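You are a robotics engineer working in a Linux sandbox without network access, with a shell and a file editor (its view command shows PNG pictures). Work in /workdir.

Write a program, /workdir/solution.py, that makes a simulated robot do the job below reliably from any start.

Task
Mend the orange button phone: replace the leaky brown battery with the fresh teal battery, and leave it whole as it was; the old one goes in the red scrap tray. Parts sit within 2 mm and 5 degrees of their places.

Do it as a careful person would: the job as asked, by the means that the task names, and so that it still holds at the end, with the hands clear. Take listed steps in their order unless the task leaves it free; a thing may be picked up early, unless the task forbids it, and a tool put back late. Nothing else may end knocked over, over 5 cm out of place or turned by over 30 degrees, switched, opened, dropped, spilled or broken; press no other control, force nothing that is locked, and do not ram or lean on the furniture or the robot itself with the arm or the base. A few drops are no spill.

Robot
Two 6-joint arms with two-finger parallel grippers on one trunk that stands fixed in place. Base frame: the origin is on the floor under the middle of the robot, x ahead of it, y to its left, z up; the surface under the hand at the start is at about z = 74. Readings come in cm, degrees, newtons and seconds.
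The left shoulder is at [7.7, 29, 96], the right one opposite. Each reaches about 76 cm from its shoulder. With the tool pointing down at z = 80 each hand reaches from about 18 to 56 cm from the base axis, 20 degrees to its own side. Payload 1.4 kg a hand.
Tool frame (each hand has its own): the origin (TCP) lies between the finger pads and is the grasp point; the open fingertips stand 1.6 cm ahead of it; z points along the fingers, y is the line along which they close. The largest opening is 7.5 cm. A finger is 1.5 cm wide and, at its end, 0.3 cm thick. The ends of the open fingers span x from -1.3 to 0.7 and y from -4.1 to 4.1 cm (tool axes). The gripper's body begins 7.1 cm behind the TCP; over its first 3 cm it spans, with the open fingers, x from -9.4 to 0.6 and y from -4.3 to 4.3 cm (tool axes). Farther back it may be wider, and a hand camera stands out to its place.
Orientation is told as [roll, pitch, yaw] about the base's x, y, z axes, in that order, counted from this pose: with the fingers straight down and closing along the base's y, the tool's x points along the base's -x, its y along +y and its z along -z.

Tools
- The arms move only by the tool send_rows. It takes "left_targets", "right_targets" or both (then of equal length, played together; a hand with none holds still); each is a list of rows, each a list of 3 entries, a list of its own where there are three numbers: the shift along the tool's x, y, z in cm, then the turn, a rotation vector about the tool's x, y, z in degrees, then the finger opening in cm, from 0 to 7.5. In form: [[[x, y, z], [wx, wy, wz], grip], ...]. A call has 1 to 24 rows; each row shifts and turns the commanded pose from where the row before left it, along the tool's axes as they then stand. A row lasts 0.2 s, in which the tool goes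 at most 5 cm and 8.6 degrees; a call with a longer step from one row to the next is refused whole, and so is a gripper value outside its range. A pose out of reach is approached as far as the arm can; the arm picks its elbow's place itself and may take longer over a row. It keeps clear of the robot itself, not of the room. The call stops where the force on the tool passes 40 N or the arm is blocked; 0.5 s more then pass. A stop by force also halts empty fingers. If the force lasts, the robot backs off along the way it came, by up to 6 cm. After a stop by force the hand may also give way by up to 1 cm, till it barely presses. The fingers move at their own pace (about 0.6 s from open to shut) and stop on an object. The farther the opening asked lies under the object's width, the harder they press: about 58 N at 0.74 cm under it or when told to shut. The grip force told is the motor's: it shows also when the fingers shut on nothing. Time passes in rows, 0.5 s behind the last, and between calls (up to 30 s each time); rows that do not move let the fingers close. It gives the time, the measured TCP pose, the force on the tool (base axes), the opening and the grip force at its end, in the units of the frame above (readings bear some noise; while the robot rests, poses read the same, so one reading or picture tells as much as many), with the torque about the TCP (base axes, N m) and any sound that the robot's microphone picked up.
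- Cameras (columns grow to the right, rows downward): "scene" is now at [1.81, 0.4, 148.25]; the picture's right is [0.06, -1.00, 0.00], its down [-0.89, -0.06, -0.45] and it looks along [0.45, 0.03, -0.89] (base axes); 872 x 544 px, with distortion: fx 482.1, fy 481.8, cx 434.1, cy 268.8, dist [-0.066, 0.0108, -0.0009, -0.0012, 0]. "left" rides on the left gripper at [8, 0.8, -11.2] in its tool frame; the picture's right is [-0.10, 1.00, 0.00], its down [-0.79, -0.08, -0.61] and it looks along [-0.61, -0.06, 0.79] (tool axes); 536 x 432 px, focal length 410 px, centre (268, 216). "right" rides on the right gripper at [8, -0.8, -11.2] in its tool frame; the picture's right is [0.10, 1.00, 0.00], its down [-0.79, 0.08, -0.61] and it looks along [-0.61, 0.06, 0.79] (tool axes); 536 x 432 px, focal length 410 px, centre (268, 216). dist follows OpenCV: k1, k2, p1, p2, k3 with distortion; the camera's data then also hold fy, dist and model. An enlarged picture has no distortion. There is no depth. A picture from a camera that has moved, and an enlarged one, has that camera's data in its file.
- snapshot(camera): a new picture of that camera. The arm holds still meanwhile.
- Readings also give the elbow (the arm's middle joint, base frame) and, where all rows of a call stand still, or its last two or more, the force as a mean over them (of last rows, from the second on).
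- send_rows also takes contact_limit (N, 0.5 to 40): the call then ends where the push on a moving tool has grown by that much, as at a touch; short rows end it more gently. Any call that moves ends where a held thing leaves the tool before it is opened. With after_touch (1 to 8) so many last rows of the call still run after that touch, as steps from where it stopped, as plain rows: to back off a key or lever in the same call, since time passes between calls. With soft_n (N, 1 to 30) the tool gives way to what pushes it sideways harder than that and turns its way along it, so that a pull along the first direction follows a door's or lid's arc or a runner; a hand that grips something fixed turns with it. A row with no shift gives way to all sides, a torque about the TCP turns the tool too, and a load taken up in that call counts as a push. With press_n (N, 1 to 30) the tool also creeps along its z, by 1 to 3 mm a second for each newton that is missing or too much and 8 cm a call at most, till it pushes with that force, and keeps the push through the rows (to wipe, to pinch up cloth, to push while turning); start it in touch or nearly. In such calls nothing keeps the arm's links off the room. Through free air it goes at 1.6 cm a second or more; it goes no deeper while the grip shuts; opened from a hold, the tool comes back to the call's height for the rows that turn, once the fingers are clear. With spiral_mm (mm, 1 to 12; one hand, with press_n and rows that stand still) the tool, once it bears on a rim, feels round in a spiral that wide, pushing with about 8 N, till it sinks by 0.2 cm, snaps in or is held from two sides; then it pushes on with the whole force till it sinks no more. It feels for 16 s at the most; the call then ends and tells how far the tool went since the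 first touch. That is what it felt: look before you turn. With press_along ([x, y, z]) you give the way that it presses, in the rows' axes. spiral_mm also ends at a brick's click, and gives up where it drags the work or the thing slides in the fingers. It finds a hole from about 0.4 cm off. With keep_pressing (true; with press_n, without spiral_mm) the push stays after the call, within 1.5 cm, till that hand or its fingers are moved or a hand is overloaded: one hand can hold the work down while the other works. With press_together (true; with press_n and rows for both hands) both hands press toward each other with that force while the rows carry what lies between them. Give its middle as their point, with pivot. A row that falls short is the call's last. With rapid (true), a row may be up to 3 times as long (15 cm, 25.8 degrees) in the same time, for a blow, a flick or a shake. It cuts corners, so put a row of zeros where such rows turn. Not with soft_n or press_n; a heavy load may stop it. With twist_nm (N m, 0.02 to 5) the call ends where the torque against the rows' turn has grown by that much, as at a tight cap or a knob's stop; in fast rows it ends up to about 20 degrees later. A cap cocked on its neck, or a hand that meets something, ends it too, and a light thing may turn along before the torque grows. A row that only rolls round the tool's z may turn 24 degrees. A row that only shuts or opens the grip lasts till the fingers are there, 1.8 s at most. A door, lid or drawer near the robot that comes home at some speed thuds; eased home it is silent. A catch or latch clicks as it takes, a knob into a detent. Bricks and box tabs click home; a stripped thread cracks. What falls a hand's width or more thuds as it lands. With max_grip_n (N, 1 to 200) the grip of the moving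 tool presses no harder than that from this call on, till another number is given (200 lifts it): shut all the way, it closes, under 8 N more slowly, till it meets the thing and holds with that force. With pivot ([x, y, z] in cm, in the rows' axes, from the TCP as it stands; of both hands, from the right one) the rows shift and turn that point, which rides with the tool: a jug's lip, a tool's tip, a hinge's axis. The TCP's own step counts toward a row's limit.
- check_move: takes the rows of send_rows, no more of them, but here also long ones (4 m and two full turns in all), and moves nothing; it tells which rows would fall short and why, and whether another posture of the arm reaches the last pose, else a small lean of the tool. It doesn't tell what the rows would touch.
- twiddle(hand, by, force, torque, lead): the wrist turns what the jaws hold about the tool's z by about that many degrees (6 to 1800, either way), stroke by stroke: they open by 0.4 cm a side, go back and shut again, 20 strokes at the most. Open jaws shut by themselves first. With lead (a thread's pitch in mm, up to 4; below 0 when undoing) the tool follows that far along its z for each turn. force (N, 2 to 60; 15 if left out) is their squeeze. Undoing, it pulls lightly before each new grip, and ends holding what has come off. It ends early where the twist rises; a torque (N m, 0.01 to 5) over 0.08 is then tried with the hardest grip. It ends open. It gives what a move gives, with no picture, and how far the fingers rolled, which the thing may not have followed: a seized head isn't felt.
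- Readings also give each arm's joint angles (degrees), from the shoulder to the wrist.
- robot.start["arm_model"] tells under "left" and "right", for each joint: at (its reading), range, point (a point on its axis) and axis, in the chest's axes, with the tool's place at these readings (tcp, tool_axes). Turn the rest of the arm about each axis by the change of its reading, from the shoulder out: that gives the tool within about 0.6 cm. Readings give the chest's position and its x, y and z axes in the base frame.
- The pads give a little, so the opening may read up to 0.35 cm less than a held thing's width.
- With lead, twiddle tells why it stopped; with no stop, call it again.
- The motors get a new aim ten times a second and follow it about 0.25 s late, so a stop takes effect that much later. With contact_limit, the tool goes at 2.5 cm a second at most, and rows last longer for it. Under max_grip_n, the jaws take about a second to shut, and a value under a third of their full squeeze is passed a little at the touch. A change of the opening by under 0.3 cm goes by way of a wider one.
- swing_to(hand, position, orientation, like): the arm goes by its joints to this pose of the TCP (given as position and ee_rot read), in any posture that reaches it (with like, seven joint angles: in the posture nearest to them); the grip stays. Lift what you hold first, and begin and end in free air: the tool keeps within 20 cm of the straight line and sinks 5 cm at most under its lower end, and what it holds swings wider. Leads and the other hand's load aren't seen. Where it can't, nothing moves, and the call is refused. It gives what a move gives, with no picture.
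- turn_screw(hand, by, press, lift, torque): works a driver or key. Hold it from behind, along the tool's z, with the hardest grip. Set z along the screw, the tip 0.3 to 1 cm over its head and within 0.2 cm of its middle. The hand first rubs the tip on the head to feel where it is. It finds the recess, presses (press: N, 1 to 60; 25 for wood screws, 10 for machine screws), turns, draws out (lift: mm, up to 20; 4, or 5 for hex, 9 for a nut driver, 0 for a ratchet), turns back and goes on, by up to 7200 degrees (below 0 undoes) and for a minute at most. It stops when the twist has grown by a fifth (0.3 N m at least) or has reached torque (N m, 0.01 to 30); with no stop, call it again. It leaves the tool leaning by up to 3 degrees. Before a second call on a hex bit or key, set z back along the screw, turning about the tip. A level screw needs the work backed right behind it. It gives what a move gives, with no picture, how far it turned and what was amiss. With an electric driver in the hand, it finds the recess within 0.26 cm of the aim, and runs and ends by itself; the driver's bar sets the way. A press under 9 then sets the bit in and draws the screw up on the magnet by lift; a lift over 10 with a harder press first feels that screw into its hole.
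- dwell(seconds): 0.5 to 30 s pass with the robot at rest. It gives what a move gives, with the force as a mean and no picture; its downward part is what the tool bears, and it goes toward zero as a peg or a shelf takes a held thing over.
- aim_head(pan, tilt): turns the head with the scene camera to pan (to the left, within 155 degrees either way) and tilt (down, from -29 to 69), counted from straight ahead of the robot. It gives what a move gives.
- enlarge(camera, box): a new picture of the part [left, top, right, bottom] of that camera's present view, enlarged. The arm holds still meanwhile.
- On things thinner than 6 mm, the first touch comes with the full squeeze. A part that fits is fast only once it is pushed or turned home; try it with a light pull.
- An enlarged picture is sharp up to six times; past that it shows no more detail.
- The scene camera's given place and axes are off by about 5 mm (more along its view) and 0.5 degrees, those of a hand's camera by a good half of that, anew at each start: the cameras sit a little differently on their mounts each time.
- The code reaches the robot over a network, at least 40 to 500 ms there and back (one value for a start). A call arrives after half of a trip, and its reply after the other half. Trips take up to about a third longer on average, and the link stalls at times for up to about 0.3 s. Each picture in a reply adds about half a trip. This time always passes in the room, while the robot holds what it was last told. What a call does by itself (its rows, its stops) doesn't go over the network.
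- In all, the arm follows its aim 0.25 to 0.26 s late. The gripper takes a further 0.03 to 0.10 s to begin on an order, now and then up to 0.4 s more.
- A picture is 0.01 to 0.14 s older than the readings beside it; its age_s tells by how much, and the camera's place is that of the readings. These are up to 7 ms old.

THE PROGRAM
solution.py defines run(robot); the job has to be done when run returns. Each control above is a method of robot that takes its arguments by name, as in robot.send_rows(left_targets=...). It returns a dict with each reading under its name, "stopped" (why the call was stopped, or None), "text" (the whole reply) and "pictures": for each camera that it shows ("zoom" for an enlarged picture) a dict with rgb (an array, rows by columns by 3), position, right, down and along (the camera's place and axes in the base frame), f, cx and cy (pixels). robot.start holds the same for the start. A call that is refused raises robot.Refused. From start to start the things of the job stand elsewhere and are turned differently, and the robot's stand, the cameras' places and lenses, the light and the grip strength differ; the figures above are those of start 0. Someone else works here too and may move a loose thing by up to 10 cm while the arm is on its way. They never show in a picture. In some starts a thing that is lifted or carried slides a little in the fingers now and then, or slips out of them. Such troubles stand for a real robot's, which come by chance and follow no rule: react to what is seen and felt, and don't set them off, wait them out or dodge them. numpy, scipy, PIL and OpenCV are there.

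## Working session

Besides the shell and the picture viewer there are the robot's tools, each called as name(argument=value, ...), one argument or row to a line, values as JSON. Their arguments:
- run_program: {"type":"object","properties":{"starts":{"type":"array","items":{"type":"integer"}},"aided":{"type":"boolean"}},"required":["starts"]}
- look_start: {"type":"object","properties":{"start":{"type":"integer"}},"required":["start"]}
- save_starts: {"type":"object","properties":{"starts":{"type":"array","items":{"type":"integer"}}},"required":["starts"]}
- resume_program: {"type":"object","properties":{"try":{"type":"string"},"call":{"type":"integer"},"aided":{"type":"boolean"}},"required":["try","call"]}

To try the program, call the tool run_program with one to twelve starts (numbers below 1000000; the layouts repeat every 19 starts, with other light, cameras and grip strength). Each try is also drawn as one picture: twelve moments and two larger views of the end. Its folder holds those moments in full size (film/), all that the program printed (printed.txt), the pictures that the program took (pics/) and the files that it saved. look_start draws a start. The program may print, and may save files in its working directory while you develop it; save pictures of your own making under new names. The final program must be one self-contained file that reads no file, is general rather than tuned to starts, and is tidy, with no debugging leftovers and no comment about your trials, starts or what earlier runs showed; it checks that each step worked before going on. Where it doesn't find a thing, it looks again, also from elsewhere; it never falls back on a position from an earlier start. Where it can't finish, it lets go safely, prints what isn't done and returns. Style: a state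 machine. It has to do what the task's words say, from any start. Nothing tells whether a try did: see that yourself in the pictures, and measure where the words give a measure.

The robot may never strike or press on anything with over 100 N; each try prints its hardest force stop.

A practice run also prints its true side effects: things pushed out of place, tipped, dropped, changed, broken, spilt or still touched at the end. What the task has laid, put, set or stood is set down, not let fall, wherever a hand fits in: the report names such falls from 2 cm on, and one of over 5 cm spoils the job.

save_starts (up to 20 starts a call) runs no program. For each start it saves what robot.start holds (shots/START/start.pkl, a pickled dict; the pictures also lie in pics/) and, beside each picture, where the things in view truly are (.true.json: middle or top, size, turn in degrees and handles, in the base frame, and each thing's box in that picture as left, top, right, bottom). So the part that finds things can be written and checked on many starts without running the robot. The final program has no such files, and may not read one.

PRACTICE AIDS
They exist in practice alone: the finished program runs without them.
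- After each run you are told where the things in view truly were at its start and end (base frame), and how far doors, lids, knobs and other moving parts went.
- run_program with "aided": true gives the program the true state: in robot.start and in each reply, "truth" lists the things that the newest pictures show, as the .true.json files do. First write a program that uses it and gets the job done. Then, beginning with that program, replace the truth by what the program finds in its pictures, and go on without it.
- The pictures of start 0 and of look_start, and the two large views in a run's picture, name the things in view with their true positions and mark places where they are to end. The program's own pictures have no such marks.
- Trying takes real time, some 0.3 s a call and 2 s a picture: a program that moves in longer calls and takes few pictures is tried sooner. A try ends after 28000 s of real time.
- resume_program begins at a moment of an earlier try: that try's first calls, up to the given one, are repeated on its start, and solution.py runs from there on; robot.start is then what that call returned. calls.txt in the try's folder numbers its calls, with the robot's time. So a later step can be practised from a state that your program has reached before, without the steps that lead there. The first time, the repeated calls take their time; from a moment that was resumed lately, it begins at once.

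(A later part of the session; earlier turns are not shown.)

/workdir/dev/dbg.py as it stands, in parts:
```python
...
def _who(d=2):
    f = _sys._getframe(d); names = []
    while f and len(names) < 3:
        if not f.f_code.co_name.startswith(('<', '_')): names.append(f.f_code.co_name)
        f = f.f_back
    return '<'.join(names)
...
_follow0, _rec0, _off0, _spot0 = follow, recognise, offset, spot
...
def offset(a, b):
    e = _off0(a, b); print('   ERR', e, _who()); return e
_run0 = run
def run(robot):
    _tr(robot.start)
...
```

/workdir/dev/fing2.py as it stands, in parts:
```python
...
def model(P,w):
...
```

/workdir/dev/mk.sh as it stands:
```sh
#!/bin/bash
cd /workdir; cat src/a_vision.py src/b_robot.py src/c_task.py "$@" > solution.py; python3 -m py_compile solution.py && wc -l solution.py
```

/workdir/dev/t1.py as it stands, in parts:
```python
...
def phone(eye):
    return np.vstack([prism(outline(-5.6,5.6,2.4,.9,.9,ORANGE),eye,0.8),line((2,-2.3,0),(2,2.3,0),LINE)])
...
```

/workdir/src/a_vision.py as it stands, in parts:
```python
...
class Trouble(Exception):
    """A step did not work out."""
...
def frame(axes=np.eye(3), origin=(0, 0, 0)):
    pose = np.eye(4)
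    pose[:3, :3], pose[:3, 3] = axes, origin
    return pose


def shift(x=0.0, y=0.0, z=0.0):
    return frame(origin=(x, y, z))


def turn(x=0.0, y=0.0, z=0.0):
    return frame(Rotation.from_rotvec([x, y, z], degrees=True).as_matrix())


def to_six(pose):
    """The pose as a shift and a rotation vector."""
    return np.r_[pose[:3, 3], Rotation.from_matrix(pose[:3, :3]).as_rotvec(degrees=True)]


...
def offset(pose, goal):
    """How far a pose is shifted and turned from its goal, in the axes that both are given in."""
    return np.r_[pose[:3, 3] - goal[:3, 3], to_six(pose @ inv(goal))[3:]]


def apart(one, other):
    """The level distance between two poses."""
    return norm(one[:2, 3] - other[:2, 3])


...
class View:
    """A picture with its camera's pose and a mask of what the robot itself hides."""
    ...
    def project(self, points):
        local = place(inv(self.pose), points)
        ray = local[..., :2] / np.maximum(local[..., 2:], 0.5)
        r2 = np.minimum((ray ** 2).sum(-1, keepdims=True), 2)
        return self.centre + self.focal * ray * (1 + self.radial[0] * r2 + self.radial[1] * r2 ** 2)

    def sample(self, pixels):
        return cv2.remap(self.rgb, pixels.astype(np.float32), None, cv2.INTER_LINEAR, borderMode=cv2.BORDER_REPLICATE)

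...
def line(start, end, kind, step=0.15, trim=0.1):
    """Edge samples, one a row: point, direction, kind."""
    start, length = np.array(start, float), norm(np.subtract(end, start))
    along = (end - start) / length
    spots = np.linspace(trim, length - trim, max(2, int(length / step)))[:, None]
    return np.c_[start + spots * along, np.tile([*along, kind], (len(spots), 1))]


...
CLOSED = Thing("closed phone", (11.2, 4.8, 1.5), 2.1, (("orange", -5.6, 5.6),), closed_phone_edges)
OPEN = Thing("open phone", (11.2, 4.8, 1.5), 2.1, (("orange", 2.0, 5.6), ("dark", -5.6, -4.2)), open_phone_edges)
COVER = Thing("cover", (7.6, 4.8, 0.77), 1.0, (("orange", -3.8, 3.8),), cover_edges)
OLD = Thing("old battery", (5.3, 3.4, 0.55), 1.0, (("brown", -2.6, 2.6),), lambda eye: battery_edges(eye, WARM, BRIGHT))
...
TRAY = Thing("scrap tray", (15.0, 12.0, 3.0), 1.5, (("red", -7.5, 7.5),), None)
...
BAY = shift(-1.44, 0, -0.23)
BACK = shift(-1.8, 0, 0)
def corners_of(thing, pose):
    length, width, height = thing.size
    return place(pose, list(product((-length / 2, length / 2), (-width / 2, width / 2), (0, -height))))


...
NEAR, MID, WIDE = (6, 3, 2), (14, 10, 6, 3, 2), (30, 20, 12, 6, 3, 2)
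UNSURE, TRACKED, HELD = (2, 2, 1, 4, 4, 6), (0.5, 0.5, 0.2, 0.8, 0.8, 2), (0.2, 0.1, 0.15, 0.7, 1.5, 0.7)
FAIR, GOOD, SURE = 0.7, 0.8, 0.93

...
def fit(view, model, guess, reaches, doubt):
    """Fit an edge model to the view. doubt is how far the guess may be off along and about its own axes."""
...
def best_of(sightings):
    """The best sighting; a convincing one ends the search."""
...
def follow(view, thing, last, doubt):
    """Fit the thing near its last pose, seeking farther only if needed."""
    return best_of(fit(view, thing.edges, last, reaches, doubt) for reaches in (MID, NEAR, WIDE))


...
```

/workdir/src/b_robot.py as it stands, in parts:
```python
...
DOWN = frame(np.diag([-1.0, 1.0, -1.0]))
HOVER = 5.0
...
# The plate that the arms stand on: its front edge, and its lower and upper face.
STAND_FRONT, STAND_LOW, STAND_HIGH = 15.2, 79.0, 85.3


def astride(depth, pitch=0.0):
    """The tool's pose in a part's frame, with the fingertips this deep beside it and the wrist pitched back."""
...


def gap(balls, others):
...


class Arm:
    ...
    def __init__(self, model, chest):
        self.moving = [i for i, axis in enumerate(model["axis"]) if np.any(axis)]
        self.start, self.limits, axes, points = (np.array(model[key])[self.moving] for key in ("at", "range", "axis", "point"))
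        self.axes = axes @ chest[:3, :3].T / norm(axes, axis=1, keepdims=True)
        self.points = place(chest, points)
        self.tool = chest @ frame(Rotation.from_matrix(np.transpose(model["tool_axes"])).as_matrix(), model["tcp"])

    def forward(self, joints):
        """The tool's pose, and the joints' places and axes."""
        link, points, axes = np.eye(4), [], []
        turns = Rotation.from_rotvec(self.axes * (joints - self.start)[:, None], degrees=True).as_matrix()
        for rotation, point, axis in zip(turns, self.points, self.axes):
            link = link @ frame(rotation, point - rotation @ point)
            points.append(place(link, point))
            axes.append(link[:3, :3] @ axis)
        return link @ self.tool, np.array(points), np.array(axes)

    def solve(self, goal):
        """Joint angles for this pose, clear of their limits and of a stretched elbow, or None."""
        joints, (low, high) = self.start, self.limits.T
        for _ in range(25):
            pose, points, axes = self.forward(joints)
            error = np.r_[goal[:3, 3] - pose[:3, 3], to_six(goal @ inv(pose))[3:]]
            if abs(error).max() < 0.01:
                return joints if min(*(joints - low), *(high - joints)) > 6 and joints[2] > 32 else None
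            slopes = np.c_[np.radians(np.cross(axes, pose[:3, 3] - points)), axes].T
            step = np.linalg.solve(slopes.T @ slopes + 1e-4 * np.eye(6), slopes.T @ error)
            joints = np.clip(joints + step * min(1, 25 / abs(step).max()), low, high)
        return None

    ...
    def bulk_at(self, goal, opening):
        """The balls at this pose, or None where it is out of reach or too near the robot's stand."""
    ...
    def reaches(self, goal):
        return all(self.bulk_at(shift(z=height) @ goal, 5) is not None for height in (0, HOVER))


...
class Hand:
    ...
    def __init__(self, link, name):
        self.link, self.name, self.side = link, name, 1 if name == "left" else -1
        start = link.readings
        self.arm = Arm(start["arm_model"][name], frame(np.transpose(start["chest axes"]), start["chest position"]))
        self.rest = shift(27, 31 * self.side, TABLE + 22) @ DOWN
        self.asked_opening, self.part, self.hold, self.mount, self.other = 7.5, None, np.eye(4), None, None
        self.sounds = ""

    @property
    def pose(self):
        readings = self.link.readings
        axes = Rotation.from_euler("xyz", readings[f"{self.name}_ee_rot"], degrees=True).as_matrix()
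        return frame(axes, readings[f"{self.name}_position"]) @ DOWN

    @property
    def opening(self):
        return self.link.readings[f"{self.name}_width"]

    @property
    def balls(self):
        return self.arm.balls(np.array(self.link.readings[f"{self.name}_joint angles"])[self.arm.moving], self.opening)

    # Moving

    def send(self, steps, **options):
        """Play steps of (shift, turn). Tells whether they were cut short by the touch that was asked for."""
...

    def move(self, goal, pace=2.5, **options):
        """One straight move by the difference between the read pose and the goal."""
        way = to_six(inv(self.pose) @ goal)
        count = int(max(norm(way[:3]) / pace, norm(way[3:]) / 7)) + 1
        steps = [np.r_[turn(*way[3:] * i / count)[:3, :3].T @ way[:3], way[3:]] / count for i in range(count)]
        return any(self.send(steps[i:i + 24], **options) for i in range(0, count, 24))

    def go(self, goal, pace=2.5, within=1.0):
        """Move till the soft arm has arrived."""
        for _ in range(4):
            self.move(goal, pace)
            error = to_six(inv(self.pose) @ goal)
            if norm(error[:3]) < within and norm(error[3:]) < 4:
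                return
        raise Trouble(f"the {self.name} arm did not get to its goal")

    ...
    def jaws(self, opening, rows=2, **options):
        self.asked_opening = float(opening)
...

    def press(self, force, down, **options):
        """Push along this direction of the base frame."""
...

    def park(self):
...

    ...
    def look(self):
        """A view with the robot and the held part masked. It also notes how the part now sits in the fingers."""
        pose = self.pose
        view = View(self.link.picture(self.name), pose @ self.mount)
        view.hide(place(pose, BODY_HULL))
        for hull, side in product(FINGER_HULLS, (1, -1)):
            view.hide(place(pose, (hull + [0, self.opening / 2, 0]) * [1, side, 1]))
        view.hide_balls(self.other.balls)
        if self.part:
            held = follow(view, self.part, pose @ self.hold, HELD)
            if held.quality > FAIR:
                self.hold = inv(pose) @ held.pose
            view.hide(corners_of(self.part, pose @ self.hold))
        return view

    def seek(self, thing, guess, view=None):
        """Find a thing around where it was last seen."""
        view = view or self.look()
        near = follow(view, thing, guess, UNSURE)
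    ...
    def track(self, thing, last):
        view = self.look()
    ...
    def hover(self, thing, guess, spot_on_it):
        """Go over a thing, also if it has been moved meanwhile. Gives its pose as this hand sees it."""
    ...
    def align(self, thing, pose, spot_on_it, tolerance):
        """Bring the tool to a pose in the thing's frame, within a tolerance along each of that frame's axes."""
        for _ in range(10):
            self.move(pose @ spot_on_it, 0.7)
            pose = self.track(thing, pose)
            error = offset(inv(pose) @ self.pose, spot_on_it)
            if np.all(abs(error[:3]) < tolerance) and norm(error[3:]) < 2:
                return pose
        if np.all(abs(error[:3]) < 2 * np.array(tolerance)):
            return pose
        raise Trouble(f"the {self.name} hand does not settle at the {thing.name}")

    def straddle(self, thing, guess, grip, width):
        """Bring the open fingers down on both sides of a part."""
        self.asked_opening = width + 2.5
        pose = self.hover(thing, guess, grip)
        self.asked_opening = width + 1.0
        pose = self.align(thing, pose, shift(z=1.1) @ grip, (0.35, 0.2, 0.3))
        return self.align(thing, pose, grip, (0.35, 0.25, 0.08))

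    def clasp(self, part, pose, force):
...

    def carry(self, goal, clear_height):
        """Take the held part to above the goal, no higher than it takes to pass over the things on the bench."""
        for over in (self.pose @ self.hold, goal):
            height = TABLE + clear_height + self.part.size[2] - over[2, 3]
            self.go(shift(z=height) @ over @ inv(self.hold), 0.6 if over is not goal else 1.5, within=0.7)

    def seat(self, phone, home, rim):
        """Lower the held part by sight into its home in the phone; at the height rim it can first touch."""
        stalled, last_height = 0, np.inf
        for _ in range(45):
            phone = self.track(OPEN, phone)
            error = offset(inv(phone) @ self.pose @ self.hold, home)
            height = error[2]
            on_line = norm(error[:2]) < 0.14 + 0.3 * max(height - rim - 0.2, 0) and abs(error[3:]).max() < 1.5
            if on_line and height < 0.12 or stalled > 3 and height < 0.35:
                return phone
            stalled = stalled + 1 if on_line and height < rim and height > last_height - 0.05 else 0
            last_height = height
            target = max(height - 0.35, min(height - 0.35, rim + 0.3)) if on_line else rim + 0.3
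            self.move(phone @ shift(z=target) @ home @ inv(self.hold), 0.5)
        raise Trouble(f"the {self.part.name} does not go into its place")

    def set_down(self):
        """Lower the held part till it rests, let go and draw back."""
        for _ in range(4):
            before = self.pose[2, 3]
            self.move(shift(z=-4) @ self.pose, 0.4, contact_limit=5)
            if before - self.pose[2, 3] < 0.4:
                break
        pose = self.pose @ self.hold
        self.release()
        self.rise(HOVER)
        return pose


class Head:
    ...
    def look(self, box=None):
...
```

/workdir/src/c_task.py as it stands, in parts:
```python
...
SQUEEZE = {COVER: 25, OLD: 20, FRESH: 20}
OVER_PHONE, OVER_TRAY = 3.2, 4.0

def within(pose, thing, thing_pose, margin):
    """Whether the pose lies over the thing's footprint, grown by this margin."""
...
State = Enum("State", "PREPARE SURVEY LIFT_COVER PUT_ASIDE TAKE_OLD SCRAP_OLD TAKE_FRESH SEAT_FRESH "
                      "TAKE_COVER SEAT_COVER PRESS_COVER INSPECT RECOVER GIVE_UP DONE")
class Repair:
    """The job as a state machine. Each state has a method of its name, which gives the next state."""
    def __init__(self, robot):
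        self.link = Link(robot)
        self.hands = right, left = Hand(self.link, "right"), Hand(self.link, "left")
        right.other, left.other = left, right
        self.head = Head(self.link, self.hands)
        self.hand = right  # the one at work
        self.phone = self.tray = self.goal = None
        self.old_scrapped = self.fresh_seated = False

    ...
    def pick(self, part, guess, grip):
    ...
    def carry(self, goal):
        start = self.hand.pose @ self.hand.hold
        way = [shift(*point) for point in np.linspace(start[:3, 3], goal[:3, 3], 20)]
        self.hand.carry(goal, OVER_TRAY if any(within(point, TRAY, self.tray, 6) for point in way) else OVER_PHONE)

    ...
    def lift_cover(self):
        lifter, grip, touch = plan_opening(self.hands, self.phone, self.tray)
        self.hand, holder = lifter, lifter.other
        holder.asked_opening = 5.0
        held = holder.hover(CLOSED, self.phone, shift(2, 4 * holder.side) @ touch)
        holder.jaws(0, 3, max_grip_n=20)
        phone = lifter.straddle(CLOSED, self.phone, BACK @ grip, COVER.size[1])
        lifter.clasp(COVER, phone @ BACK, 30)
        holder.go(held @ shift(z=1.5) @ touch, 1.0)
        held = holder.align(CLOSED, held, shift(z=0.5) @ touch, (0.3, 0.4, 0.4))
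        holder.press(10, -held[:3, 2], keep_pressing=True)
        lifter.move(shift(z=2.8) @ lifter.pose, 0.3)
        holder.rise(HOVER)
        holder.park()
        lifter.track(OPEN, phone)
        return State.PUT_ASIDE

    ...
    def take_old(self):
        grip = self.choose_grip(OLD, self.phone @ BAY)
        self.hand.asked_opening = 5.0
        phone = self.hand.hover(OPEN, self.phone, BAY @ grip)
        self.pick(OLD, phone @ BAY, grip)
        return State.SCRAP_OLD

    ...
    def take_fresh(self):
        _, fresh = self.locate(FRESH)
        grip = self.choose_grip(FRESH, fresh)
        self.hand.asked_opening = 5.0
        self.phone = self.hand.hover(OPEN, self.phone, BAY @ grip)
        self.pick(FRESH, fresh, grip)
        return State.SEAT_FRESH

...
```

View /workdir/v/m.png

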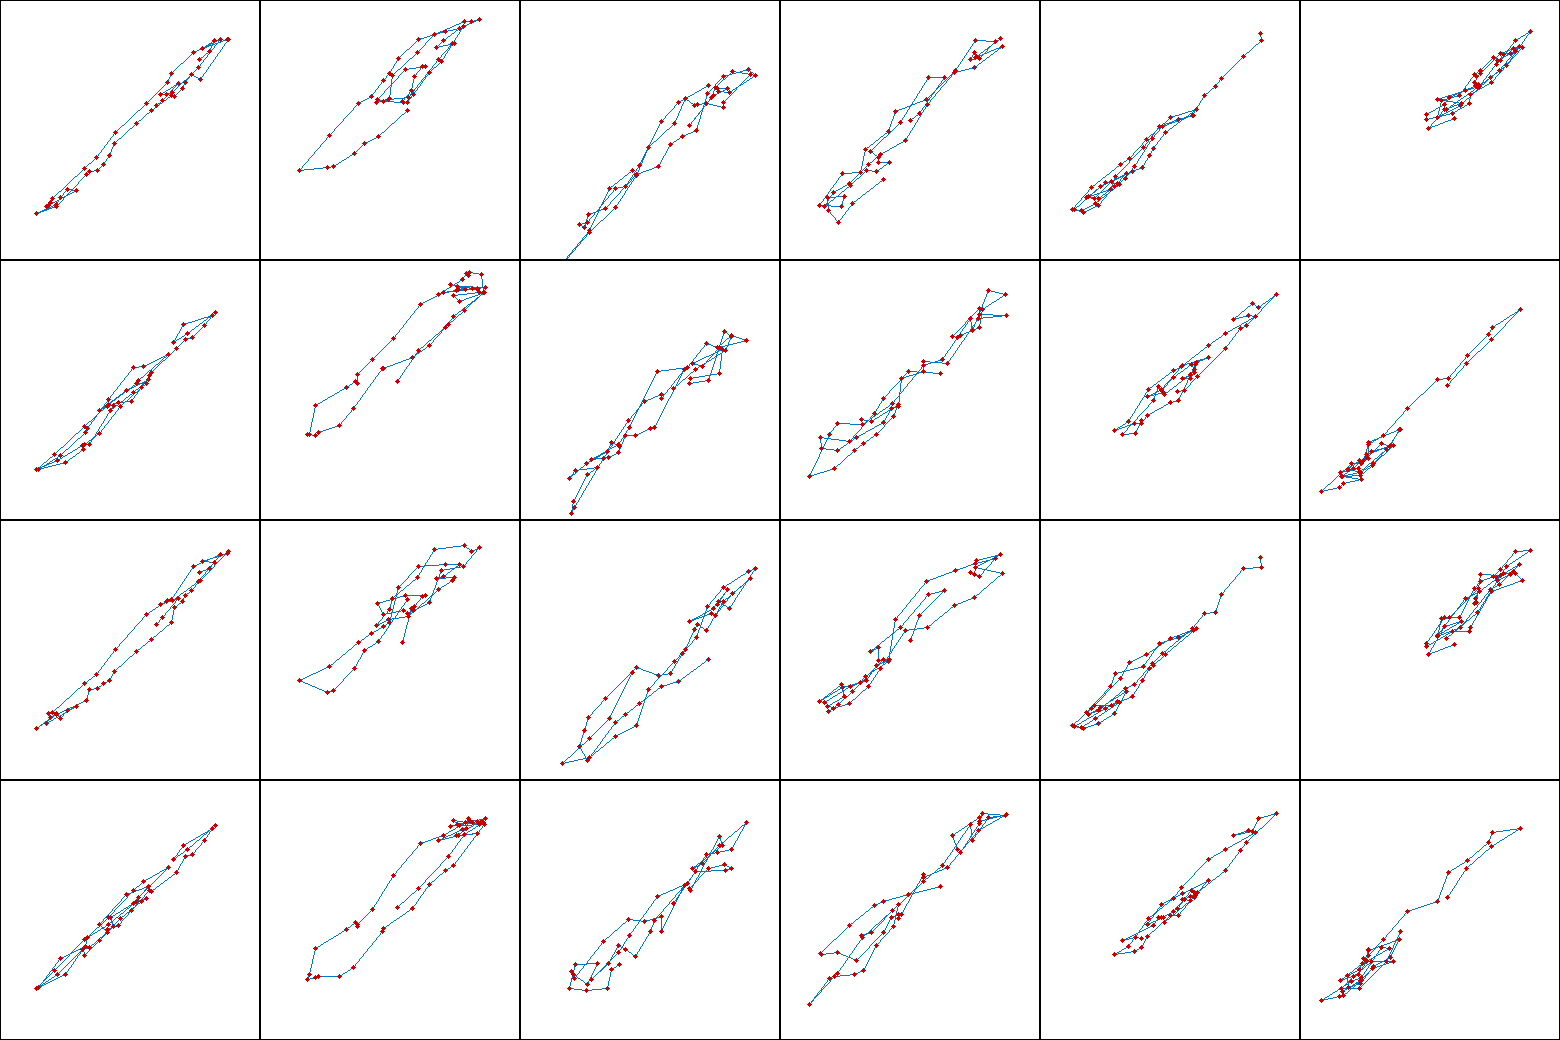

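```bash
cd /workdir; cat > dev/t15.py <<'E'
import pickle,numpy as np
from scipy.optimize import least_squares
np.set_printoptions(precision=3,suppress=True,linewidth=170)
D=[]
for s in (0,5,23,47):
    for name,rec in pickle.load(open(f'runs/019_start{s}/db.pkl','rb')): D.append(rec)
def res(d,mode,g=1):
    out=[]
    for rec in D:
        p=np.zeros(6)
        for i,(dc,dq,cr,q,q2,J) in enumerate(rec):
            pn=np.clip(p+dc,-d,d); pred=dc-(pn-p)
            if i>4: out.append(J@(dq-pred))
            p=pn if mode==0 else np.clip(p+dc-dq-cr,-d,d)
    return np.array(out)
W=np.array([1,1,1,.1,.1,.1])
print('naive',res(np.zeros(6),0).std(0), 'steps',np.array([r[5]@r[0] for rec in D for r in rec]).std(0))
for mode in(0,1):
    f=least_squares(lambda d:(res(abs(d),mode)*W).ravel(),[.15,.35,.15,.15,.15,.15]); print(mode,abs(f.x),res(abs(f.x),mode).std(0))
# state observer without clipping at the measurement: lag decays toward the edge
def res2(x):
    d,k=abs(x[:6]),x[6]; out=[]
    for rec in D:
        p=np.zeros(6)
        for i,(dc,dq,cr,q,q2,J) in enumerate(rec):
            pn=np.clip(p+dc,-d,d); pred=dc-(pn-p)
            if i>4: out.append(J@(dq-pred))
            p=pn+k*(pred-dq-cr)
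    return np.array(out)
f=least_squares(lambda x:(res2(x)*W).ravel(),[.15,.35,.15,.15,.15,.15,.5]); print(f.x,res2(f.x).std(0))
print('creep',np.array([r[5]@r[2] for rec in D for r in rec[4::5]]).std(0))
print('reading vs joints',np.array([r[1]-(r[4]-r[3]) for rec in D for r in rec]).std(0))
E
python3 dev/t15.py
```

```text
naive [0.124 0.124 0.201 0.27  0.32  0.253] steps [0.319 0.312 0.347 0.52  0.599 0.577]
0 [0.135 0.367 0.139 0.115 0.164 0.148] [0.091 0.083 0.119 0.193 0.216 0.175]
1 [0.153 0.396 0.121 0.122 0.098 0.171] [0.098 0.103 0.14  0.212 0.232 0.184]
[0.142 0.352 0.17  0.119 0.205 0.162 0.666] [0.081 0.072 0.104 0.161 0.18  0.146]
creep [0.031 0.031 0.024 0.059 0.068 0.068]
reading vs joints [0.046 0.074 0.112 0.092 0.058 0.061]
```

```bash
cd /workdir; cat > dev/e18.py <<'E'

def run(robot):
    np.set_printoptions(precision=3,suppress=True,linewidth=170)
    J=Repair(robot); D=np.array([.14,.36,.15,.12,.17,.16]); res={}
    for H in J.hands: H.park()
    for H in J.hands:
        P=shift(39,4*H.side,82)@turn(z=-20*H.side)@DOWN
        for comp,gain in ((0,1),(0,.7),(.6,1),(1,1),(.8,.7)):
            p=np.zeros(6); rng=np.random.default_rng(2)
            def nudge(goal):
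                nonlocal p
                q=np.array(H.link.readings[f"{H.name}_joint angles"])[H.arm.moving]
                pose,pts,ax=H.arm.forward(q); Jm=np.c_[np.radians(np.cross(ax,pose[:3,3]-pts)),ax].T
                e=offset(goal,H.pose); e*=np.where(abs(e)<.25,gain,1)
                dq=np.linalg.solve(Jm,e); want=np.where(abs(dq)>.03,np.sign(dq)*D*comp,p)
                w=Jm@(dq+want-p); p=want; R=H.pose[:3,:3]
                H.send([np.r_[R.T@w[:3],R.T@w[3:]]]+[np.zeros(6)]*2)
                return offset(H.pose,goal)
            for k in range(4):
                G=shift(*rng.uniform(-1,1,2))@P; H.go(shift(*rng.uniform(-.5,.5,2),2)@G,1.0)
                E=[nudge(G) for i in range(5)]+[nudge(shift(z=-.3*(i+1))@G) for i in range(4)]
                res.setdefault((comp,gain),[]).append(E)
        H.park()
    for k,E in res.items():
        E=np.array(E); print(k,'xy',np.sqrt((E[:,:,:2]**2).mean((0,2))),'z',np.sqrt((E[:,:,2]**2).mean(0)))
E
dev/mk.sh dev/e18.py
```

```text
958 solution.py
```

run_program(
  starts=[0,23,47],
  aided=true,
)

```text
start 0: the program ran to its end; ended at 504 s after 409 calls; force stops 0; side effects: none; picture: runs/020_start0/film.png
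truly, at the start (base frame, cm): orange button phone middle [37.4, -5.7, 75.3], turned -124.0 degrees; fresh teal battery middle [38.5, -13.6, 75.6], turned -122.0 degrees; orange battery cover middle [35.9, -4.7, 75.7], turned -124.0 degrees; scrap top [33.9, 23.1, 74.4], turned -90.0 degrees; red scrap tray middle [33.9, 23.1, 75.5], turned -90.0 degrees; blue repair pad middle [39.2, -6.7, 74.6], turned -122.0 degrees; battery leaflet middle [71.4, -16.7, 87.3], turned -77.0 degrees
truly, at the end (base frame, cm): orange button phone middle [37.4, -5.7, 75.3], turned -124.0 degrees; fresh teal battery middle [38.5, -13.6, 75.6], turned -122.0 degrees; orange battery cover middle [35.9, -4.7, 75.7], turned -124.0 degrees; scrap top [33.9, 23.1, 74.4], turned -90.0 degrees; red scrap tray middle [33.9, 23.1, 75.5], turned -90.0 degrees; blue repair pad middle [39.2, -6.7, 74.6], turned -122.0 degrees
(0, 1) xy [0.188 0.11  0.091 0.065 0.081 0.058 0.07  0.089 0.1  ] z [0.559 0.139 0.163 0.141 0.164 0.165 0.277 0.156 0.115]
(0, 0.7) xy [0.198 0.144 0.083 0.05  0.055 0.046 0.089 0.088 0.066] z [0.65  0.181 0.145 0.11  0.101 0.155 0.198 0.208 0.134]
(0.6, 1) xy [0.17  0.071 0.063 0.072 0.078 0.079 0.075 0.075 0.06 ] z [0.589 0.154 0.163 0.098 0.091 0.177 0.133 0.082 0.107]
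(1, 1) xy [0.191 0.096 0.117 0.09  0.127 0.105 0.088 0.122 0.094] z [0.575 0.191 0.149 0.061 0.088 0.113 0.165 0.083 0.105]
(0.8, 0.7) xy [0.17  0.119 0.059 0.056 0.037 0.067 0.054 0.079 0.05 ] z [0.563 0.231 0.105 0.085 0.095 0.067 0.096 0.109 0.068]

start 23: the program ran to its end; ended at 501 s after 410 calls; force stops 0; side effects: none; picture: runs/020_start23/film.png
truly, at the start (base frame, cm): orange button phone middle [38.1, -7.1, 75.3], turned -136.0 degrees; fresh teal battery middle [38.9, -19.4, 75.6], turned -118.0 degrees; orange battery cover middle [36.8, -5.9, 75.7], turned -136.0 degrees; scrap top [45.0, 19.9, 74.4], turned -127.0 degrees; red scrap tray middle [45.0, 19.9, 75.5], turned -127.0 degrees; blue repair pad middle [39.1, -12.5, 74.6], turned -118.0 degrees; battery leaflet middle [69.5, -14.0, 87.3], turned -92.0 degrees
truly, at the end (base frame, cm): orange button phone middle [38.1, -7.1, 75.3], turned -136.0 degrees; fresh teal battery middle [38.9, -19.4, 75.6], turned -118.0 degrees; orange battery cover middle [36.8, -5.9, 75.7], turned -136.0 degrees; scrap top [45.0, 19.9, 74.4], turned -127.0 degrees; red scrap tray middle [45.0, 19.9, 75.5], turned -127.0 degrees; blue repair pad middle [39.1, -12.5, 74.6], turned -118.0 degrees
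(0, 1) xy [0.17  0.101 0.127 0.074 0.054 0.081 0.073 0.08  0.127] z [0.598 0.071 0.211 0.084 0.121 0.172 0.197 0.247 0.119]
(0, 0.7) xy [0.23  0.097 0.072 0.074 0.074 0.085 0.092 0.054 0.071] z [0.674 0.181 0.18  0.135 0.14  0.14  0.175 0.207 0.102]
(0.6, 1) xy [0.155 0.108 0.09  0.079 0.068 0.091 0.076 0.076 0.043] z [0.591 0.14  0.111 0.135 0.14  0.144 0.135 0.117 0.092]
(1, 1) xy [0.141 0.118 0.066 0.077 0.082 0.071 0.07  0.072 0.074] z [0.485 0.156 0.089 0.065 0.081 0.133 0.083 0.146 0.1  ]
(0.8, 0.7) xy [0.167 0.098 0.059 0.063 0.048 0.098 0.073 0.067 0.076] z [0.684 0.174 0.139 0.081 0.065 0.129 0.145 0.081 0.051]

start 47: the program ran to its end; ended at 566 s after 407 calls; force stops 0; side effects: none; picture: runs/020_start47/film.png
truly, at the start (base frame, cm): orange button phone middle [38.0, -1.7, 75.3], turned -85.0 degrees; fresh teal battery middle [45.1, -8.6, 75.6], turned -75.0 degrees; orange battery cover middle [36.2, -1.9, 75.7], turned -85.0 degrees; scrap top [25.4, 19.5, 74.4], turned -71.0 degrees; blue repair pad middle [40.6, -3.4, 74.6], turned -75.0 degrees; red scrap tray middle [25.4, 19.5, 75.5], turned -71.0 degrees; battery leaflet middle [68.6, -6.1, 87.3], turned -84.0 degrees
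truly, at the end (base frame, cm): orange button phone middle [38.0, -1.7, 75.3], turned -85.0 degrees; fresh teal battery middle [45.1, -8.6, 75.6], turned -75.0 degrees; orange battery cover middle [36.2, -1.9, 75.7], turned -85.0 degrees; scrap top [25.4, 19.5, 74.4], turned -71.0 degrees; red scrap tray middle [25.4, 19.5, 75.5], turned -71.0 degrees; blue repair pad middle [40.6, -3.4, 74.6], turned -75.0 degrees
(0, 1) xy [0.203 0.083 0.089 0.072 0.037 0.044 0.049 0.097 0.083] z [0.626 0.146 0.245 0.127 0.081 0.156 0.186 0.12  0.088]
(0, 0.7) xy [0.157 0.07  0.064 0.048 0.042 0.061 0.048 0.054 0.056] z [0.556 0.082 0.108 0.123 0.078 0.204 0.19  0.147 0.072]
(0.6, 1) xy [0.16  0.051 0.063 0.073 0.083 0.055 0.091 0.064 0.076] z [0.561 0.113 0.133 0.147 0.112 0.094 0.128 0.088 0.127]
(1, 1) xy [0.206 0.097 0.062 0.064 0.099 0.086 0.08  0.07  0.069] z [0.516 0.168 0.126 0.112 0.106 0.142 0.075 0.069 0.131]
(0.8, 0.7) xy [0.168 0.049 0.081 0.058 0.041 0.041 0.076 0.053 0.061] z [0.549 0.141 0.088 0.074 0.028 0.132 0.112 0.062 0.109]
```

```bash
cd /workdir; cat runs/020_*/printed.txt
```

```text
(0, 1) xy [0.188 0.11  0.091 0.065 0.081 0.058 0.07  0.089 0.1  ] z [0.559 0.139 0.163 0.141 0.164 0.165 0.277 0.156 0.115]
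(0, 0.7) xy [0.198 0.144 0.083 0.05  0.055 0.046 0.089 0.088 0.066] z [0.65  0.181 0.145 0.11  0.101 0.155 0.198 0.208 0.134]
(0.6, 1) xy [0.17  0.071 0.063 0.072 0.078 0.079 0.075 0.075 0.06 ] z [0.589 0.154 0.163 0.098 0.091 0.177 0.133 0.082 0.107]
(1, 1) xy [0.191 0.096 0.117 0.09  0.127 0.105 0.088 0.122 0.094] z [0.575 0.191 0.149 0.061 0.088 0.113 0.165 0.083 0.105]
(0.8, 0.7) xy [0.17  0.119 0.059 0.056 0.037 0.067 0.054 0.079 0.05 ] z [0.563 0.231 0.105 0.085 0.095 0.067 0.096 0.109 0.068]
(0, 1) xy [0.17  0.101 0.127 0.074 0.054 0.081 0.073 0.08  0.127] z [0.598 0.071 0.211 0.084 0.121 0.172 0.197 0.247 0.119]
(0, 0.7) xy [0.23  0.097 0.072 0.074 0.074 0.085 0.092 0.054 0.071] z [0.674 0.181 0.18  0.135 0.14  0.14  0.175 0.207 0.102]
(0.6, 1) xy [0.155 0.108 0.09  0.079 0.068 0.091 0.076 0.076 0.043] z [0.591 0.14  0.111 0.135 0.14  0.144 0.135 0.117 0.092]
(1, 1) xy [0.141 0.118 0.066 0.077 0.082 0.071 0.07  0.072 0.074] z [0.485 0.156 0.089 0.065 0.081 0.133 0.083 0.146 0.1  ]
(0.8, 0.7) xy [0.167 0.098 0.059 0.063 0.048 0.098 0.073 0.067 0.076] z [0.684 0.174 0.139 0.081 0.065 0.129 0.145 0.081 0.051]
(0, 1) xy [0.203 0.083 0.089 0.072 0.037 0.044 0.049 0.097 0.083] z [0.626 0.146 0.245 0.127 0.081 0.156 0.186 0.12  0.088]
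(0, 0.7) xy [0.157 0.07  0.064 0.048 0.042 0.061 0.048 0.054 0.056] z [0.556 0.082 0.108 0.123 0.078 0.204 0.19  0.147 0.072]
(0.6, 1) xy [0.16  0.051 0.063 0.073 0.083 0.055 0.091 0.064 0.076] z [0.561 0.113 0.133 0.147 0.112 0.094 0.128 0.088 0.127]
(1, 1) xy [0.206 0.097 0.062 0.064 0.099 0.086 0.08  0.07  0.069] z [0.516 0.168 0.126 0.112 0.106 0.142 0.075 0.069 0.131]
(0.8, 0.7) xy [0.168 0.049 0.081 0.058 0.041 0.041 0.076 0.053 0.061] z [0.549 0.141 0.088 0.074 0.028 0.132 0.112 0.062 0.109]
```

```bash
cd /workdir; python3 - <<'E'
p='src/b_robot.py'; s=open(p).read()
def rep(a,b):
    global s
    assert s.count(a)==1,(s.count(a),a); s=s.replace(a,b)
rep('''STAND_FRONT, STAND_LOW, STAND_HIGH = 15.2, 79.0, 85.3
''','''STAND_FRONT, STAND_LOW, STAND_HIGH = 15.2, 79.0, 85.3
# How far each joint's command must lead before the joint overcomes its friction, in degrees.
SLACK = np.array([0.11, 0.29, 0.12, 0.1, 0.14, 0.13])
''')
rep('''        self.tool = chest @ frame(Rotation.from_matrix(np.transpose(model["tool_axes"])).as_matrix(), model["tcp"])

    def forward(self, joints):
        """The tool's pose, and the joints' places and axes."""
''','''        self.tool = chest @ frame(Rotation.from_matrix(np.transpose(model["tool_axes"])).as_matrix(), model["tcp"])
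        self.neighbour = None  # the other arm's balls when it is parked

    def forward(self, joints):
        """The tool's pose, the joints' places, and the tool's shift and turn for a degree of each joint."""
''')
rep('''        return link @ self.tool, np.array(points), np.array(axes)
''','''        pose = link @ self.tool
        return pose, np.array(points), np.c_[np.radians(np.cross(axes, pose[:3, 3] - points)), axes].T
''')
rep('''            pose, points, axes = self.forward(joints)
            error = np.r_[goal[:3, 3] - pose[:3, 3], to_six(goal @ inv(pose))[3:]]
''','''            pose, _, slopes = self.forward(joints)
            error = offset(goal, pose)
''')
rep('''            slopes = np.c_[np.radians(np.cross(axes, pose[:3, 3] - points)), axes].T
''','')
rep('''        return all(self.bulk_at(shift(z=height) @ goal, 5) is not None for height in (0, HOVER))
''','''        """Whether the tool gets to this pose and above it, clear of the other arm when that is parked."""
        bulks = (self.bulk_at(shift(z=height) @ goal, 5) for height in (0, HOVER))
        return all(balls is not None and gap(balls, self.neighbour) > 2 for balls in bulks)
''')
rep('''        self.sounds = ""

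''','''        self.slack, self.sounds = np.zeros(6), ""

    def pair_with(self, other):
        self.other, self.arm.neighbour = other, other.arm.bulk_at(other.rest, 7.5)

''')
rep('''    @property
    def balls(self):
        return self.arm.balls(np.array(self.link.readings[f"{self.name}_joint angles"])[self.arm.moving], self.opening)
''','''    @property
    def joints(self):
        return np.array(self.link.readings[f"{self.name}_joint angles"])[self.arm.moving]

    @property
    def balls(self):
        return self.arm.balls(self.joints, self.opening)
''')
a=s.index('    def move(self, goal'); b=s.index('    def go(self')
s=s[:a]+'''    def move(self, goal, pace=2.5, rests=0, **options):
        """One straight move from the read pose to the goal, plus the slack of the joints that turn back."""
        slopes = self.arm.forward(self.joints)[2]
        turns = np.linalg.lstsq(slopes, offset(goal, self.pose), rcond=None)[0]
        before, self.slack = self.slack, np.where(abs(turns) > 0.03, np.sign(turns) * SLACK, self.slack)
        way = to_six(inv(self.pose) @ displaced(goal, slopes @ (self.slack - before)))
        count = int(max(norm(way[:3]) / pace, norm(way[3:]) / 7)) + 1
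        steps = [np.r_[turn(*way[3:] * i / count)[:3, :3].T @ way[:3], way[3:]] / count for i in range(count)]
        steps += [np.zeros(6)] * rests
        return any(self.send(steps[i:i + 24], **options) for i in range(0, len(steps), 24))

    def nudge(self, goal):
        """A slow, fine move. Small errors are corrected only in part, which keeps the arm from hunting."""
        error = offset(goal, self.pose)
        self.move(displaced(self.pose, error * np.where(abs(error) < 0.25, 0.7, 1)), 0.7, rests=2)

'''+s[b:]
rep("            self.move(pose @ spot_on_it, 0.7)\n","            self.nudge(pose @ spot_on_it)\n")
rep("            self.move(phone @ shift(z=target) @ home @ inv(self.hold), 0.5)\n","            self.nudge(phone @ shift(z=target) @ home @ inv(self.hold))\n")
rep("            target = max(height - 0.35, min(height - 0.35, rim + 0.3)) if on_line else rim + 0.3\n","            target = min(height - 0.35, rim + 0.3) if on_line else rim + 0.3\n")
rep("(0.35, 0.25, 0.08))","(0.3, 0.25, 0.1))")
a=s.index('    def carry(self'); b=s.index('    def seat(self')
s=s[:a]+'''    def carry(self, goal, height):
        """Take the held part to above the goal, with its underside at this height."""
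        for over, pace in ((self.pose @ self.hold, 0.6), (goal, 1.5)):
            lift = height - corners_of(self.part, over)[:, 2].min()
            self.go(shift(z=lift) @ over @ inv(self.hold), pace, within=0.5)
            self.look()

'''+s[b:]
rep('''        """Lower the held part till it rests, let go and draw back."""
''','''        """Lower the held part till it rests, let go and draw back."""
        self.move(shift(z=-0.8) @ self.pose, 0.4)
''')
rep('''            held = follow(view, self.part, pose @ self.hold, HELD)
            if held.quality > FAIR:
                self.hold = inv(pose) @ held.pose
''','''            held = follow(view, self.part, pose @ self.hold, HELD)
            if held.quality < FAIR:
                slips = (pose @ turn(y=angle) @ self.hold @ shift(x)
                         for angle, x in product((0, 12, -12, 25, -25, 45, -45), (0, 0.6, -0.6)))
                held = best_of(fit(view, self.part.edges, slip, WIDE, SLIPPED) for slip in slips)
            if held.quality < FAIR:
                raise Trouble(f"the {self.part.name} is not seen properly in the fingers")
            self.hold = inv(pose) @ held.pose
''')
open(p,'w').write(s)
p='src/a_vision.py'; s=open(p).read()
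rep('''def apart(one''','''def displaced(pose, by):
    """The pose with this offset added."""
    return frame(turn(*by[3:])[:3, :3] @ pose[:3, :3], pose[:3, 3] + by[:3])


def apart(one''')
rep('''UNSURE, TRACKED, HELD = (2, 2, 1, 4, 4, 6), (0.5, 0.5, 0.2, 0.8, 0.8, 2), (0.2, 0.1, 0.15, 0.7, 1.5, 0.7)
''','''UNSURE, TRACKED = (2, 2, 1, 4, 4, 6), (0.5, 0.5, 0.2, 0.8, 0.8, 2)
HELD, SLIPPED = (0.2, 0.1, 0.15, 0.7, 1.5, 0.7), (1, 0.1, 0.5, 1.5, 10, 1.5)
''')
open(p,'w').write(s)
p='src/c_task.py'; s=open(p).read()
rep("OVER_PHONE, OVER_TRAY = 3.2, 4.0","# How high a carried part's underside passes above the phone's top, without and with the tray on its way.\nOVER_PHONE, OVER_TRAY = 1.2, 2.0")
rep("        right.other, left.other = left, right\n","        right.pair_with(left)\n        left.pair_with(right)\n")
rep("        self.hand.carry(goal, OVER_TRAY if any(within(point, TRAY, self.tray, 6) for point in way) else OVER_PHONE)",
"        room = OVER_TRAY if any(within(point, TRAY, self.tray, 6) for point in way) else OVER_PHONE\n        self.hand.carry(goal, self.phone[2, 3] + room)")
a=s.index("        held = holder.hover("); b=s.index("        return State.PUT_ASIDE")
s=s[:a]+'''        standby = shift(2, 4 * holder.side) @ touch
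        held = holder.hover(CLOSED, self.phone, standby)
        holder.jaws(0, 3, max_grip_n=20)
        self.phone = lifter.straddle(CLOSED, self.phone, BACK @ grip, COVER.size[1])
        lifter.clasp(COVER, self.phone @ BACK, 30)
        holder.go(held @ shift(0.5, 0, 1.5) @ touch, 1.0)
        held = holder.align(CLOSED, held, shift(z=0.5) @ touch, (0.3, 0.4, 0.4))
        holder.press(10, -held[:3, 2], keep_pressing=True)
        lifter.move(shift(z=2.8) @ lifter.pose, 0.3)
        lifter.track(OPEN, self.phone)
        lifter.go(self.phone @ shift(-0.5, 3.5 * lifter.side, 2.3) @ BACK @ inv(lifter.hold), 0.7)
        holder.move(shift(z=4.5) @ holder.pose, 0.7)
        holder.go(shift(z=HOVER) @ held @ standby, 1.0)
        holder.park()
'''+s[b:]
rep("        phone = self.hand.hover(OPEN, self.phone, BAY @ grip)\n        self.pick(OLD, phone @ BAY, grip)","        self.phone = self.hand.hover(OPEN, self.phone, BAY @ grip)\n        self.pick(OLD, self.phone @ BAY, grip)")
open(p,'w').write(s)
p='dev/dbg.py'; s=open(p).read()
rep("    e = _off0(a, b); print('   ERR', e, _who()); return e","    e = _off0(a, b)\n    if _sys._getframe(1).f_code.co_name not in ('solve', 'move', 'nudge'): print('   ERR', e, _who())\n    return e")
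open(p,'w').write(s)
E
python3 dev/t13.py; dev/mk.sh dev/dbg.py
```

```text
0 left 28 lean 42 az -30 yaw 49 gap 3.6 low 78.0 [('left', 0, 0), ('right', 0, -34)] 1.6
1 left 28 lean 42 az -30 yaw 49 gap 3.6 low 78.0 [('left', 0, 0), ('right', 0, -37)] 1.2
2 left 28 lean 42 az -45 yaw 34 gap 2.8 low 78.0 [('left', 25, 0), ('right', 0, -23)] 1.4
3 right 35 lean 42 az 65 yaw -18 gap 2.8 low 78.0 [('left', 25, 0), ('right', 0, 15)] 1.4
4 left 28 lean 42 az -30 yaw 49 gap 3.6 low 78.0 [('left', 12, 0), ('right', 0, -46)] 1.9
5 right 35 lean 42 az 65 yaw -18 gap 2.8 low 78.0 [('left', 12, 0), ('right', 0, 19)] 1.4
6 right 35 lean 48 az 65 yaw -18 gap 3.4 low 77.5 [('right', 0, 0), ('right', 0, 19)] 1.0
7 left 35 lean 55 az -85 yaw 11 gap 2.0 low 77.1 [('left', 25, 0), ('right', 12, -10)] 1.2
8 left 28 lean 42 az -30 yaw 49 gap 3.6 low 78.0 [('right', 0, 0), ('right', 0, -38)] 0.8
9 left 35 lean 42 az -65 yaw 18 gap 2.8 low 78.0 [('left', 0, 0), ('right', 0, 5)] 1.2
10 right 35 lean 55 az 85 yaw -11 gap 2.0 low 77.1 [('right', 0, 0), ('right', 0, 9)] 0.5
11 left 28 lean 42 az -45 yaw 34 gap 2.8 low 78.0 [('left', 12, 0), ('right', 0, -24)] 1.0
12 right 28 lean 42 az 30 yaw -49 gap 3.6 low 78.0 [('right', 0, -25), ('right', 0, 25)] 0.9
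13 right 35 lean 42 az 65 yaw -18 gap 2.8 low 78.0 [('left', 0, 0), ('left', 12, 14)] 1.0
14 right 35 lean 42 az 65 yaw -18 gap 2.8 low 78.0 [('right', 0, -25), ('right', 0, 6)] 0.6
15 left 28 lean 42 az -45 yaw 34 gap 2.8 low 78.0 [('left', 0, 0), ('right', 0, -14)] 1.1
16 left 28 lean 42 az -30 yaw 49 gap 3.6 low 78.0 [('left', 0, 0), ('right', 0, -31)] 1.0
17 left 28 lean 42 az -30 yaw 49 gap 3.6 low 78.0 [('left', 0, 0), ('right', 0, -23)] 1.3
18 the two hands cannot both reach the phone [('right', 25, 50), ('right', 0, -7)] 1.0
1030 solution.py
```

run_program(
  starts=[0],
  aided=true,
)

```text
start 0: the program ran to its end; ended at 45 s after 32 calls; force stops 0; side effects: bp phone is still touched; bp cover is still touched; picture: runs/021_start0/film.png
truly, at the start (base frame, cm): orange button phone middle [37.4, -5.7, 75.3], turned -124.0 degrees; fresh teal battery middle [38.5, -13.6, 75.6], turned -122.0 degrees; orange battery cover middle [35.9, -4.7, 75.7], turned -124.0 degrees; scrap top [33.9, 23.1, 74.4], turned -90.0 degrees; red scrap tray middle [33.9, 23.1, 75.5], turned -90.0 degrees; blue repair pad middle [39.2, -6.7, 74.6], turned -122.0 degrees; battery leaflet middle [71.4, -16.7, 87.3], turned -77.0 degrees
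truly, at the end (base frame, cm): orange button phone middle [37.3, -5.6, 75.3], turned -123.0 degrees; fresh teal battery middle [38.5, -13.6, 75.6], turned -122.0 degrees; orange battery cover middle [36.0, -4.8, 78.3], turned -123.0 degrees; leaky brown battery middle [36.1, -4.7, 75.6], turned -123.0 degrees; scrap top [33.9, 23.1, 74.4], turned -90.0 degrees; blue repair pad middle [39.2, -6.7, 74.6], turned -122.0 degrees; red scrap tray middle [33.9, 23.1, 75.5], turned -90.0 degrees; battery leaflet middle [71.4, -16.7, 87.3], turned -77.0 degrees
sp<lift_cover n6 by [0. 0. 0. 0. 0. 0.] -> [35.69, -5.63, 77.68] [-0.8, -30.1, -31.9] F [-0.7, -1.6, 2.0] w 4.73  
        TRUE orange button phone [37.4, -5.8, 75.3] -34.0 0 [74.6, 76.1]
        TRUE orange battery cover [35.9, -4.8, 75.7] -34.0 0 [75.3, 76.1]
    #10 follow cover q0.76 [ 35.81  -5.71  76.77  -1.38  -2.09 -31.89] look<clasp<lift_cover
      R t34 move<go<lift_cover n7 by [-3.    1.78  5.18 -1.26  2.49  2.59] -> [40.61, -8.98, 79.24] [42.4, 13.4, 14.2] F [-3.1, -0.7, 0.6] w 0.01  
      R t35 move<nudge<align n5 by [ 0.27 -0.56  1.34 -0.16  0.19  0.33] -> [40.16, -8.57, 78.06] [42.8, 13.2, 14.3] F [0.7, -0.4, -0.3] w 0.01  
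    #11 follow closed phone q0.92 [ 37.6   -5.75  76.61  -0.77   3.68 -34.7 ] track<align<lift_cover
   ERR [-0.3   0.23 -0.06  0.52  0.2  -0.07] align<lift_cover<run
      R t37 move<nudge<align n3 by [-0.08 -0.38 -0.45  0.73 -0.05  0.05] -> [40.16, -8.83, 78.0] [42.6, 13.6, 14.2] F [-1.8, -0.1, 1.4] w 0.01  
    #12 follow closed phone q0.90 [ 37.74  -5.91  76.61  -0.85   3.58 -35.02] track<align<lift_cover
   ERR [-0.35  0.09 -0.13  0.14  0.44  0.18] align<lift_cover<run
      R t38 move<nudge<align n3 by [-0.17  0.12 -0.58  0.38 -0.7  -0.36] -> [40.28, -9.09, 78.11] [42.2, 13.7, 14.1] F [0.1, -0.2, 0.8] w 0.01  
    #13 follow closed phone q0.91 [ 37.74  -5.91  76.64  -0.88   3.45 -35.07] track<align<lift_cover
   ERR [-0.1  -0.06 -0.05 -0.21  0.35  0.2 ] align<lift_cover<run
      R t42 press<lift_cover<run n12 by [0. 0. 0. 0. 0. 0.] -> [40.42, -8.89, 77.74] [44.5, 14.2, 13.3] F [-1.6, -2.3, 7.1] w 0.01  
        TRUE orange button phone [37.4, -5.8, 75.3] -33.0 0 [74.6, 76.1]
        TRUE orange battery cover [35.9, -4.8, 75.7] -33.0 0 [75.3, 76.1]
      L t44 move<lift_cover<run n12 by [-1.91 -0.13 -2.75  0.18 -0.58 -0.1 ] -> [35.81, -5.56, 80.31] [-0.6, -29.8, -31.8] F [0.5, 0.6, 0.4] w 4.73  ['heard: pop']
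        TRUE orange button phone [37.3, -5.6, 75.3] -33.0 0 [74.6, 76.1]
        TRUE orange battery cover [36.0, -4.8, 78.3] -33.0 0 [77.9, 78.7]
        TRUE leaky brown battery [36.1, -4.7, 75.6] -33.0 0 [75.3, 75.8]
    #14 follow cover q1.00 [ 35.95  -5.66  79.38  -1.06  -1.64 -31.62] look<track<lift_cover
    #14 follow open phone q0.58 [ 37.39  -6.47  76.8   -1.33  -1.94 -31.72] track<lift_cover<run
    #14 follow open phone q0.60 [ 37.4   -6.46  76.78  -1.36  -1.69 -31.52] seek<track<lift_cover
    #14 spot open phone []
  trouble: the left hand does not see the open phone
RECOVER
GIVE_UP
pictures 14
```

```bash
cd /workdir; cat > dev/t16.py <<'E'
import json,pickle,time,glob
exec(''.join(open('src/'+f).read() for f in('a_vision.py','b_robot.py','c_task.py'))); np.set_printoptions(precision=1,suppress=True,linewidth=170)
class R: pass
r=R(); r.start=pickle.load(open(f'shots/18/start.pkl','rb')); J=Repair(r); Rr,L=J.hands
cases=[shift(41.6,-17.7,76.1)@turn(z=-7)@BACK@astride(.65,35),shift(31,-16.6,76.1)@turn(z=-38)@BACK@astride(.65,28),shift(35,-20,76.1)@turn(z=-40)@BACK@astride(.65,28),shift(30,-20,76.1)@turn(z=-30)@astride(.3,0)]
for rest in (shift(27,-31,96),shift(24,-31,96),shift(24,-33,96)@turn(z=-20),shift(22,-33,100)@turn(z=-20),shift(24,-35,96)@turn(z=-20),shift(22,-36,96)@turn(z=-25)):
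    B=Rr.arm.bulk_at(rest@DOWN,7.5); print(to_six(rest),Rr.arm.solve(rest@DOWN),(B[:,1]-B[:,3]).min().round(1),[[round(gap(L.arm.bulk_at(shift(z=h)@c,5),B),1) for h in(0,5)] for c in cases])
E
python3 dev/t16.py
python3 - <<'E'
import pickle,numpy as np,cv2,os
os.chdir('/workdir')
exec(open('src/a_vision.py').read())
ims=[]
for s in (0,8,10,13,14,18):
    st=pickle.load(open(f'shots/{s}/start.pkl','rb')); v=View(st['pictures']['scene'])
    x,y=np.meshgrid(np.arange(110,0,-.25),np.arange(80,-80,-.25),indexing='ij'); im=v.sample(v.project(np.stack([x,y,0*x+74],-1)))[:,:,::-1].astype('u1').copy()
    for yy in(-40,0,40): cv2.line(im,((80-yy)*4,0),((80-yy)*4,440),(0,255,0))
    for xx in(20,60): cv2.line(im,(0,(110-xx)*4),(640,(110-xx)*4),(0,255,0))
    ims.append(im)
cv2.imwrite('v/m.jpg',np.vstack([np.hstack(ims[:3]),np.hstack(ims[3:])]))
E
```

```text
Traceback (most recent call last):
  File "/workdir/dev/t16.py", line 7, in <module>
    B=Rr.arm.bulk_at(rest@DOWN,7.5); print(to_six(rest),Rr.arm.solve(rest@DOWN),(B[:,1]-B[:,3]).min().round(1),[[round(gap(L.arm.bulk_at(shift(z=h)@c,5),B),1) for h in(0,5)] for c in cases])
                                                                                                                       ~~~^^^^^^^^^^^^^^^^^^^^^^^^^^^^^^^^^
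  File "<string>", line 394, in gap
TypeError: 'NoneType' object is not subscriptable
```

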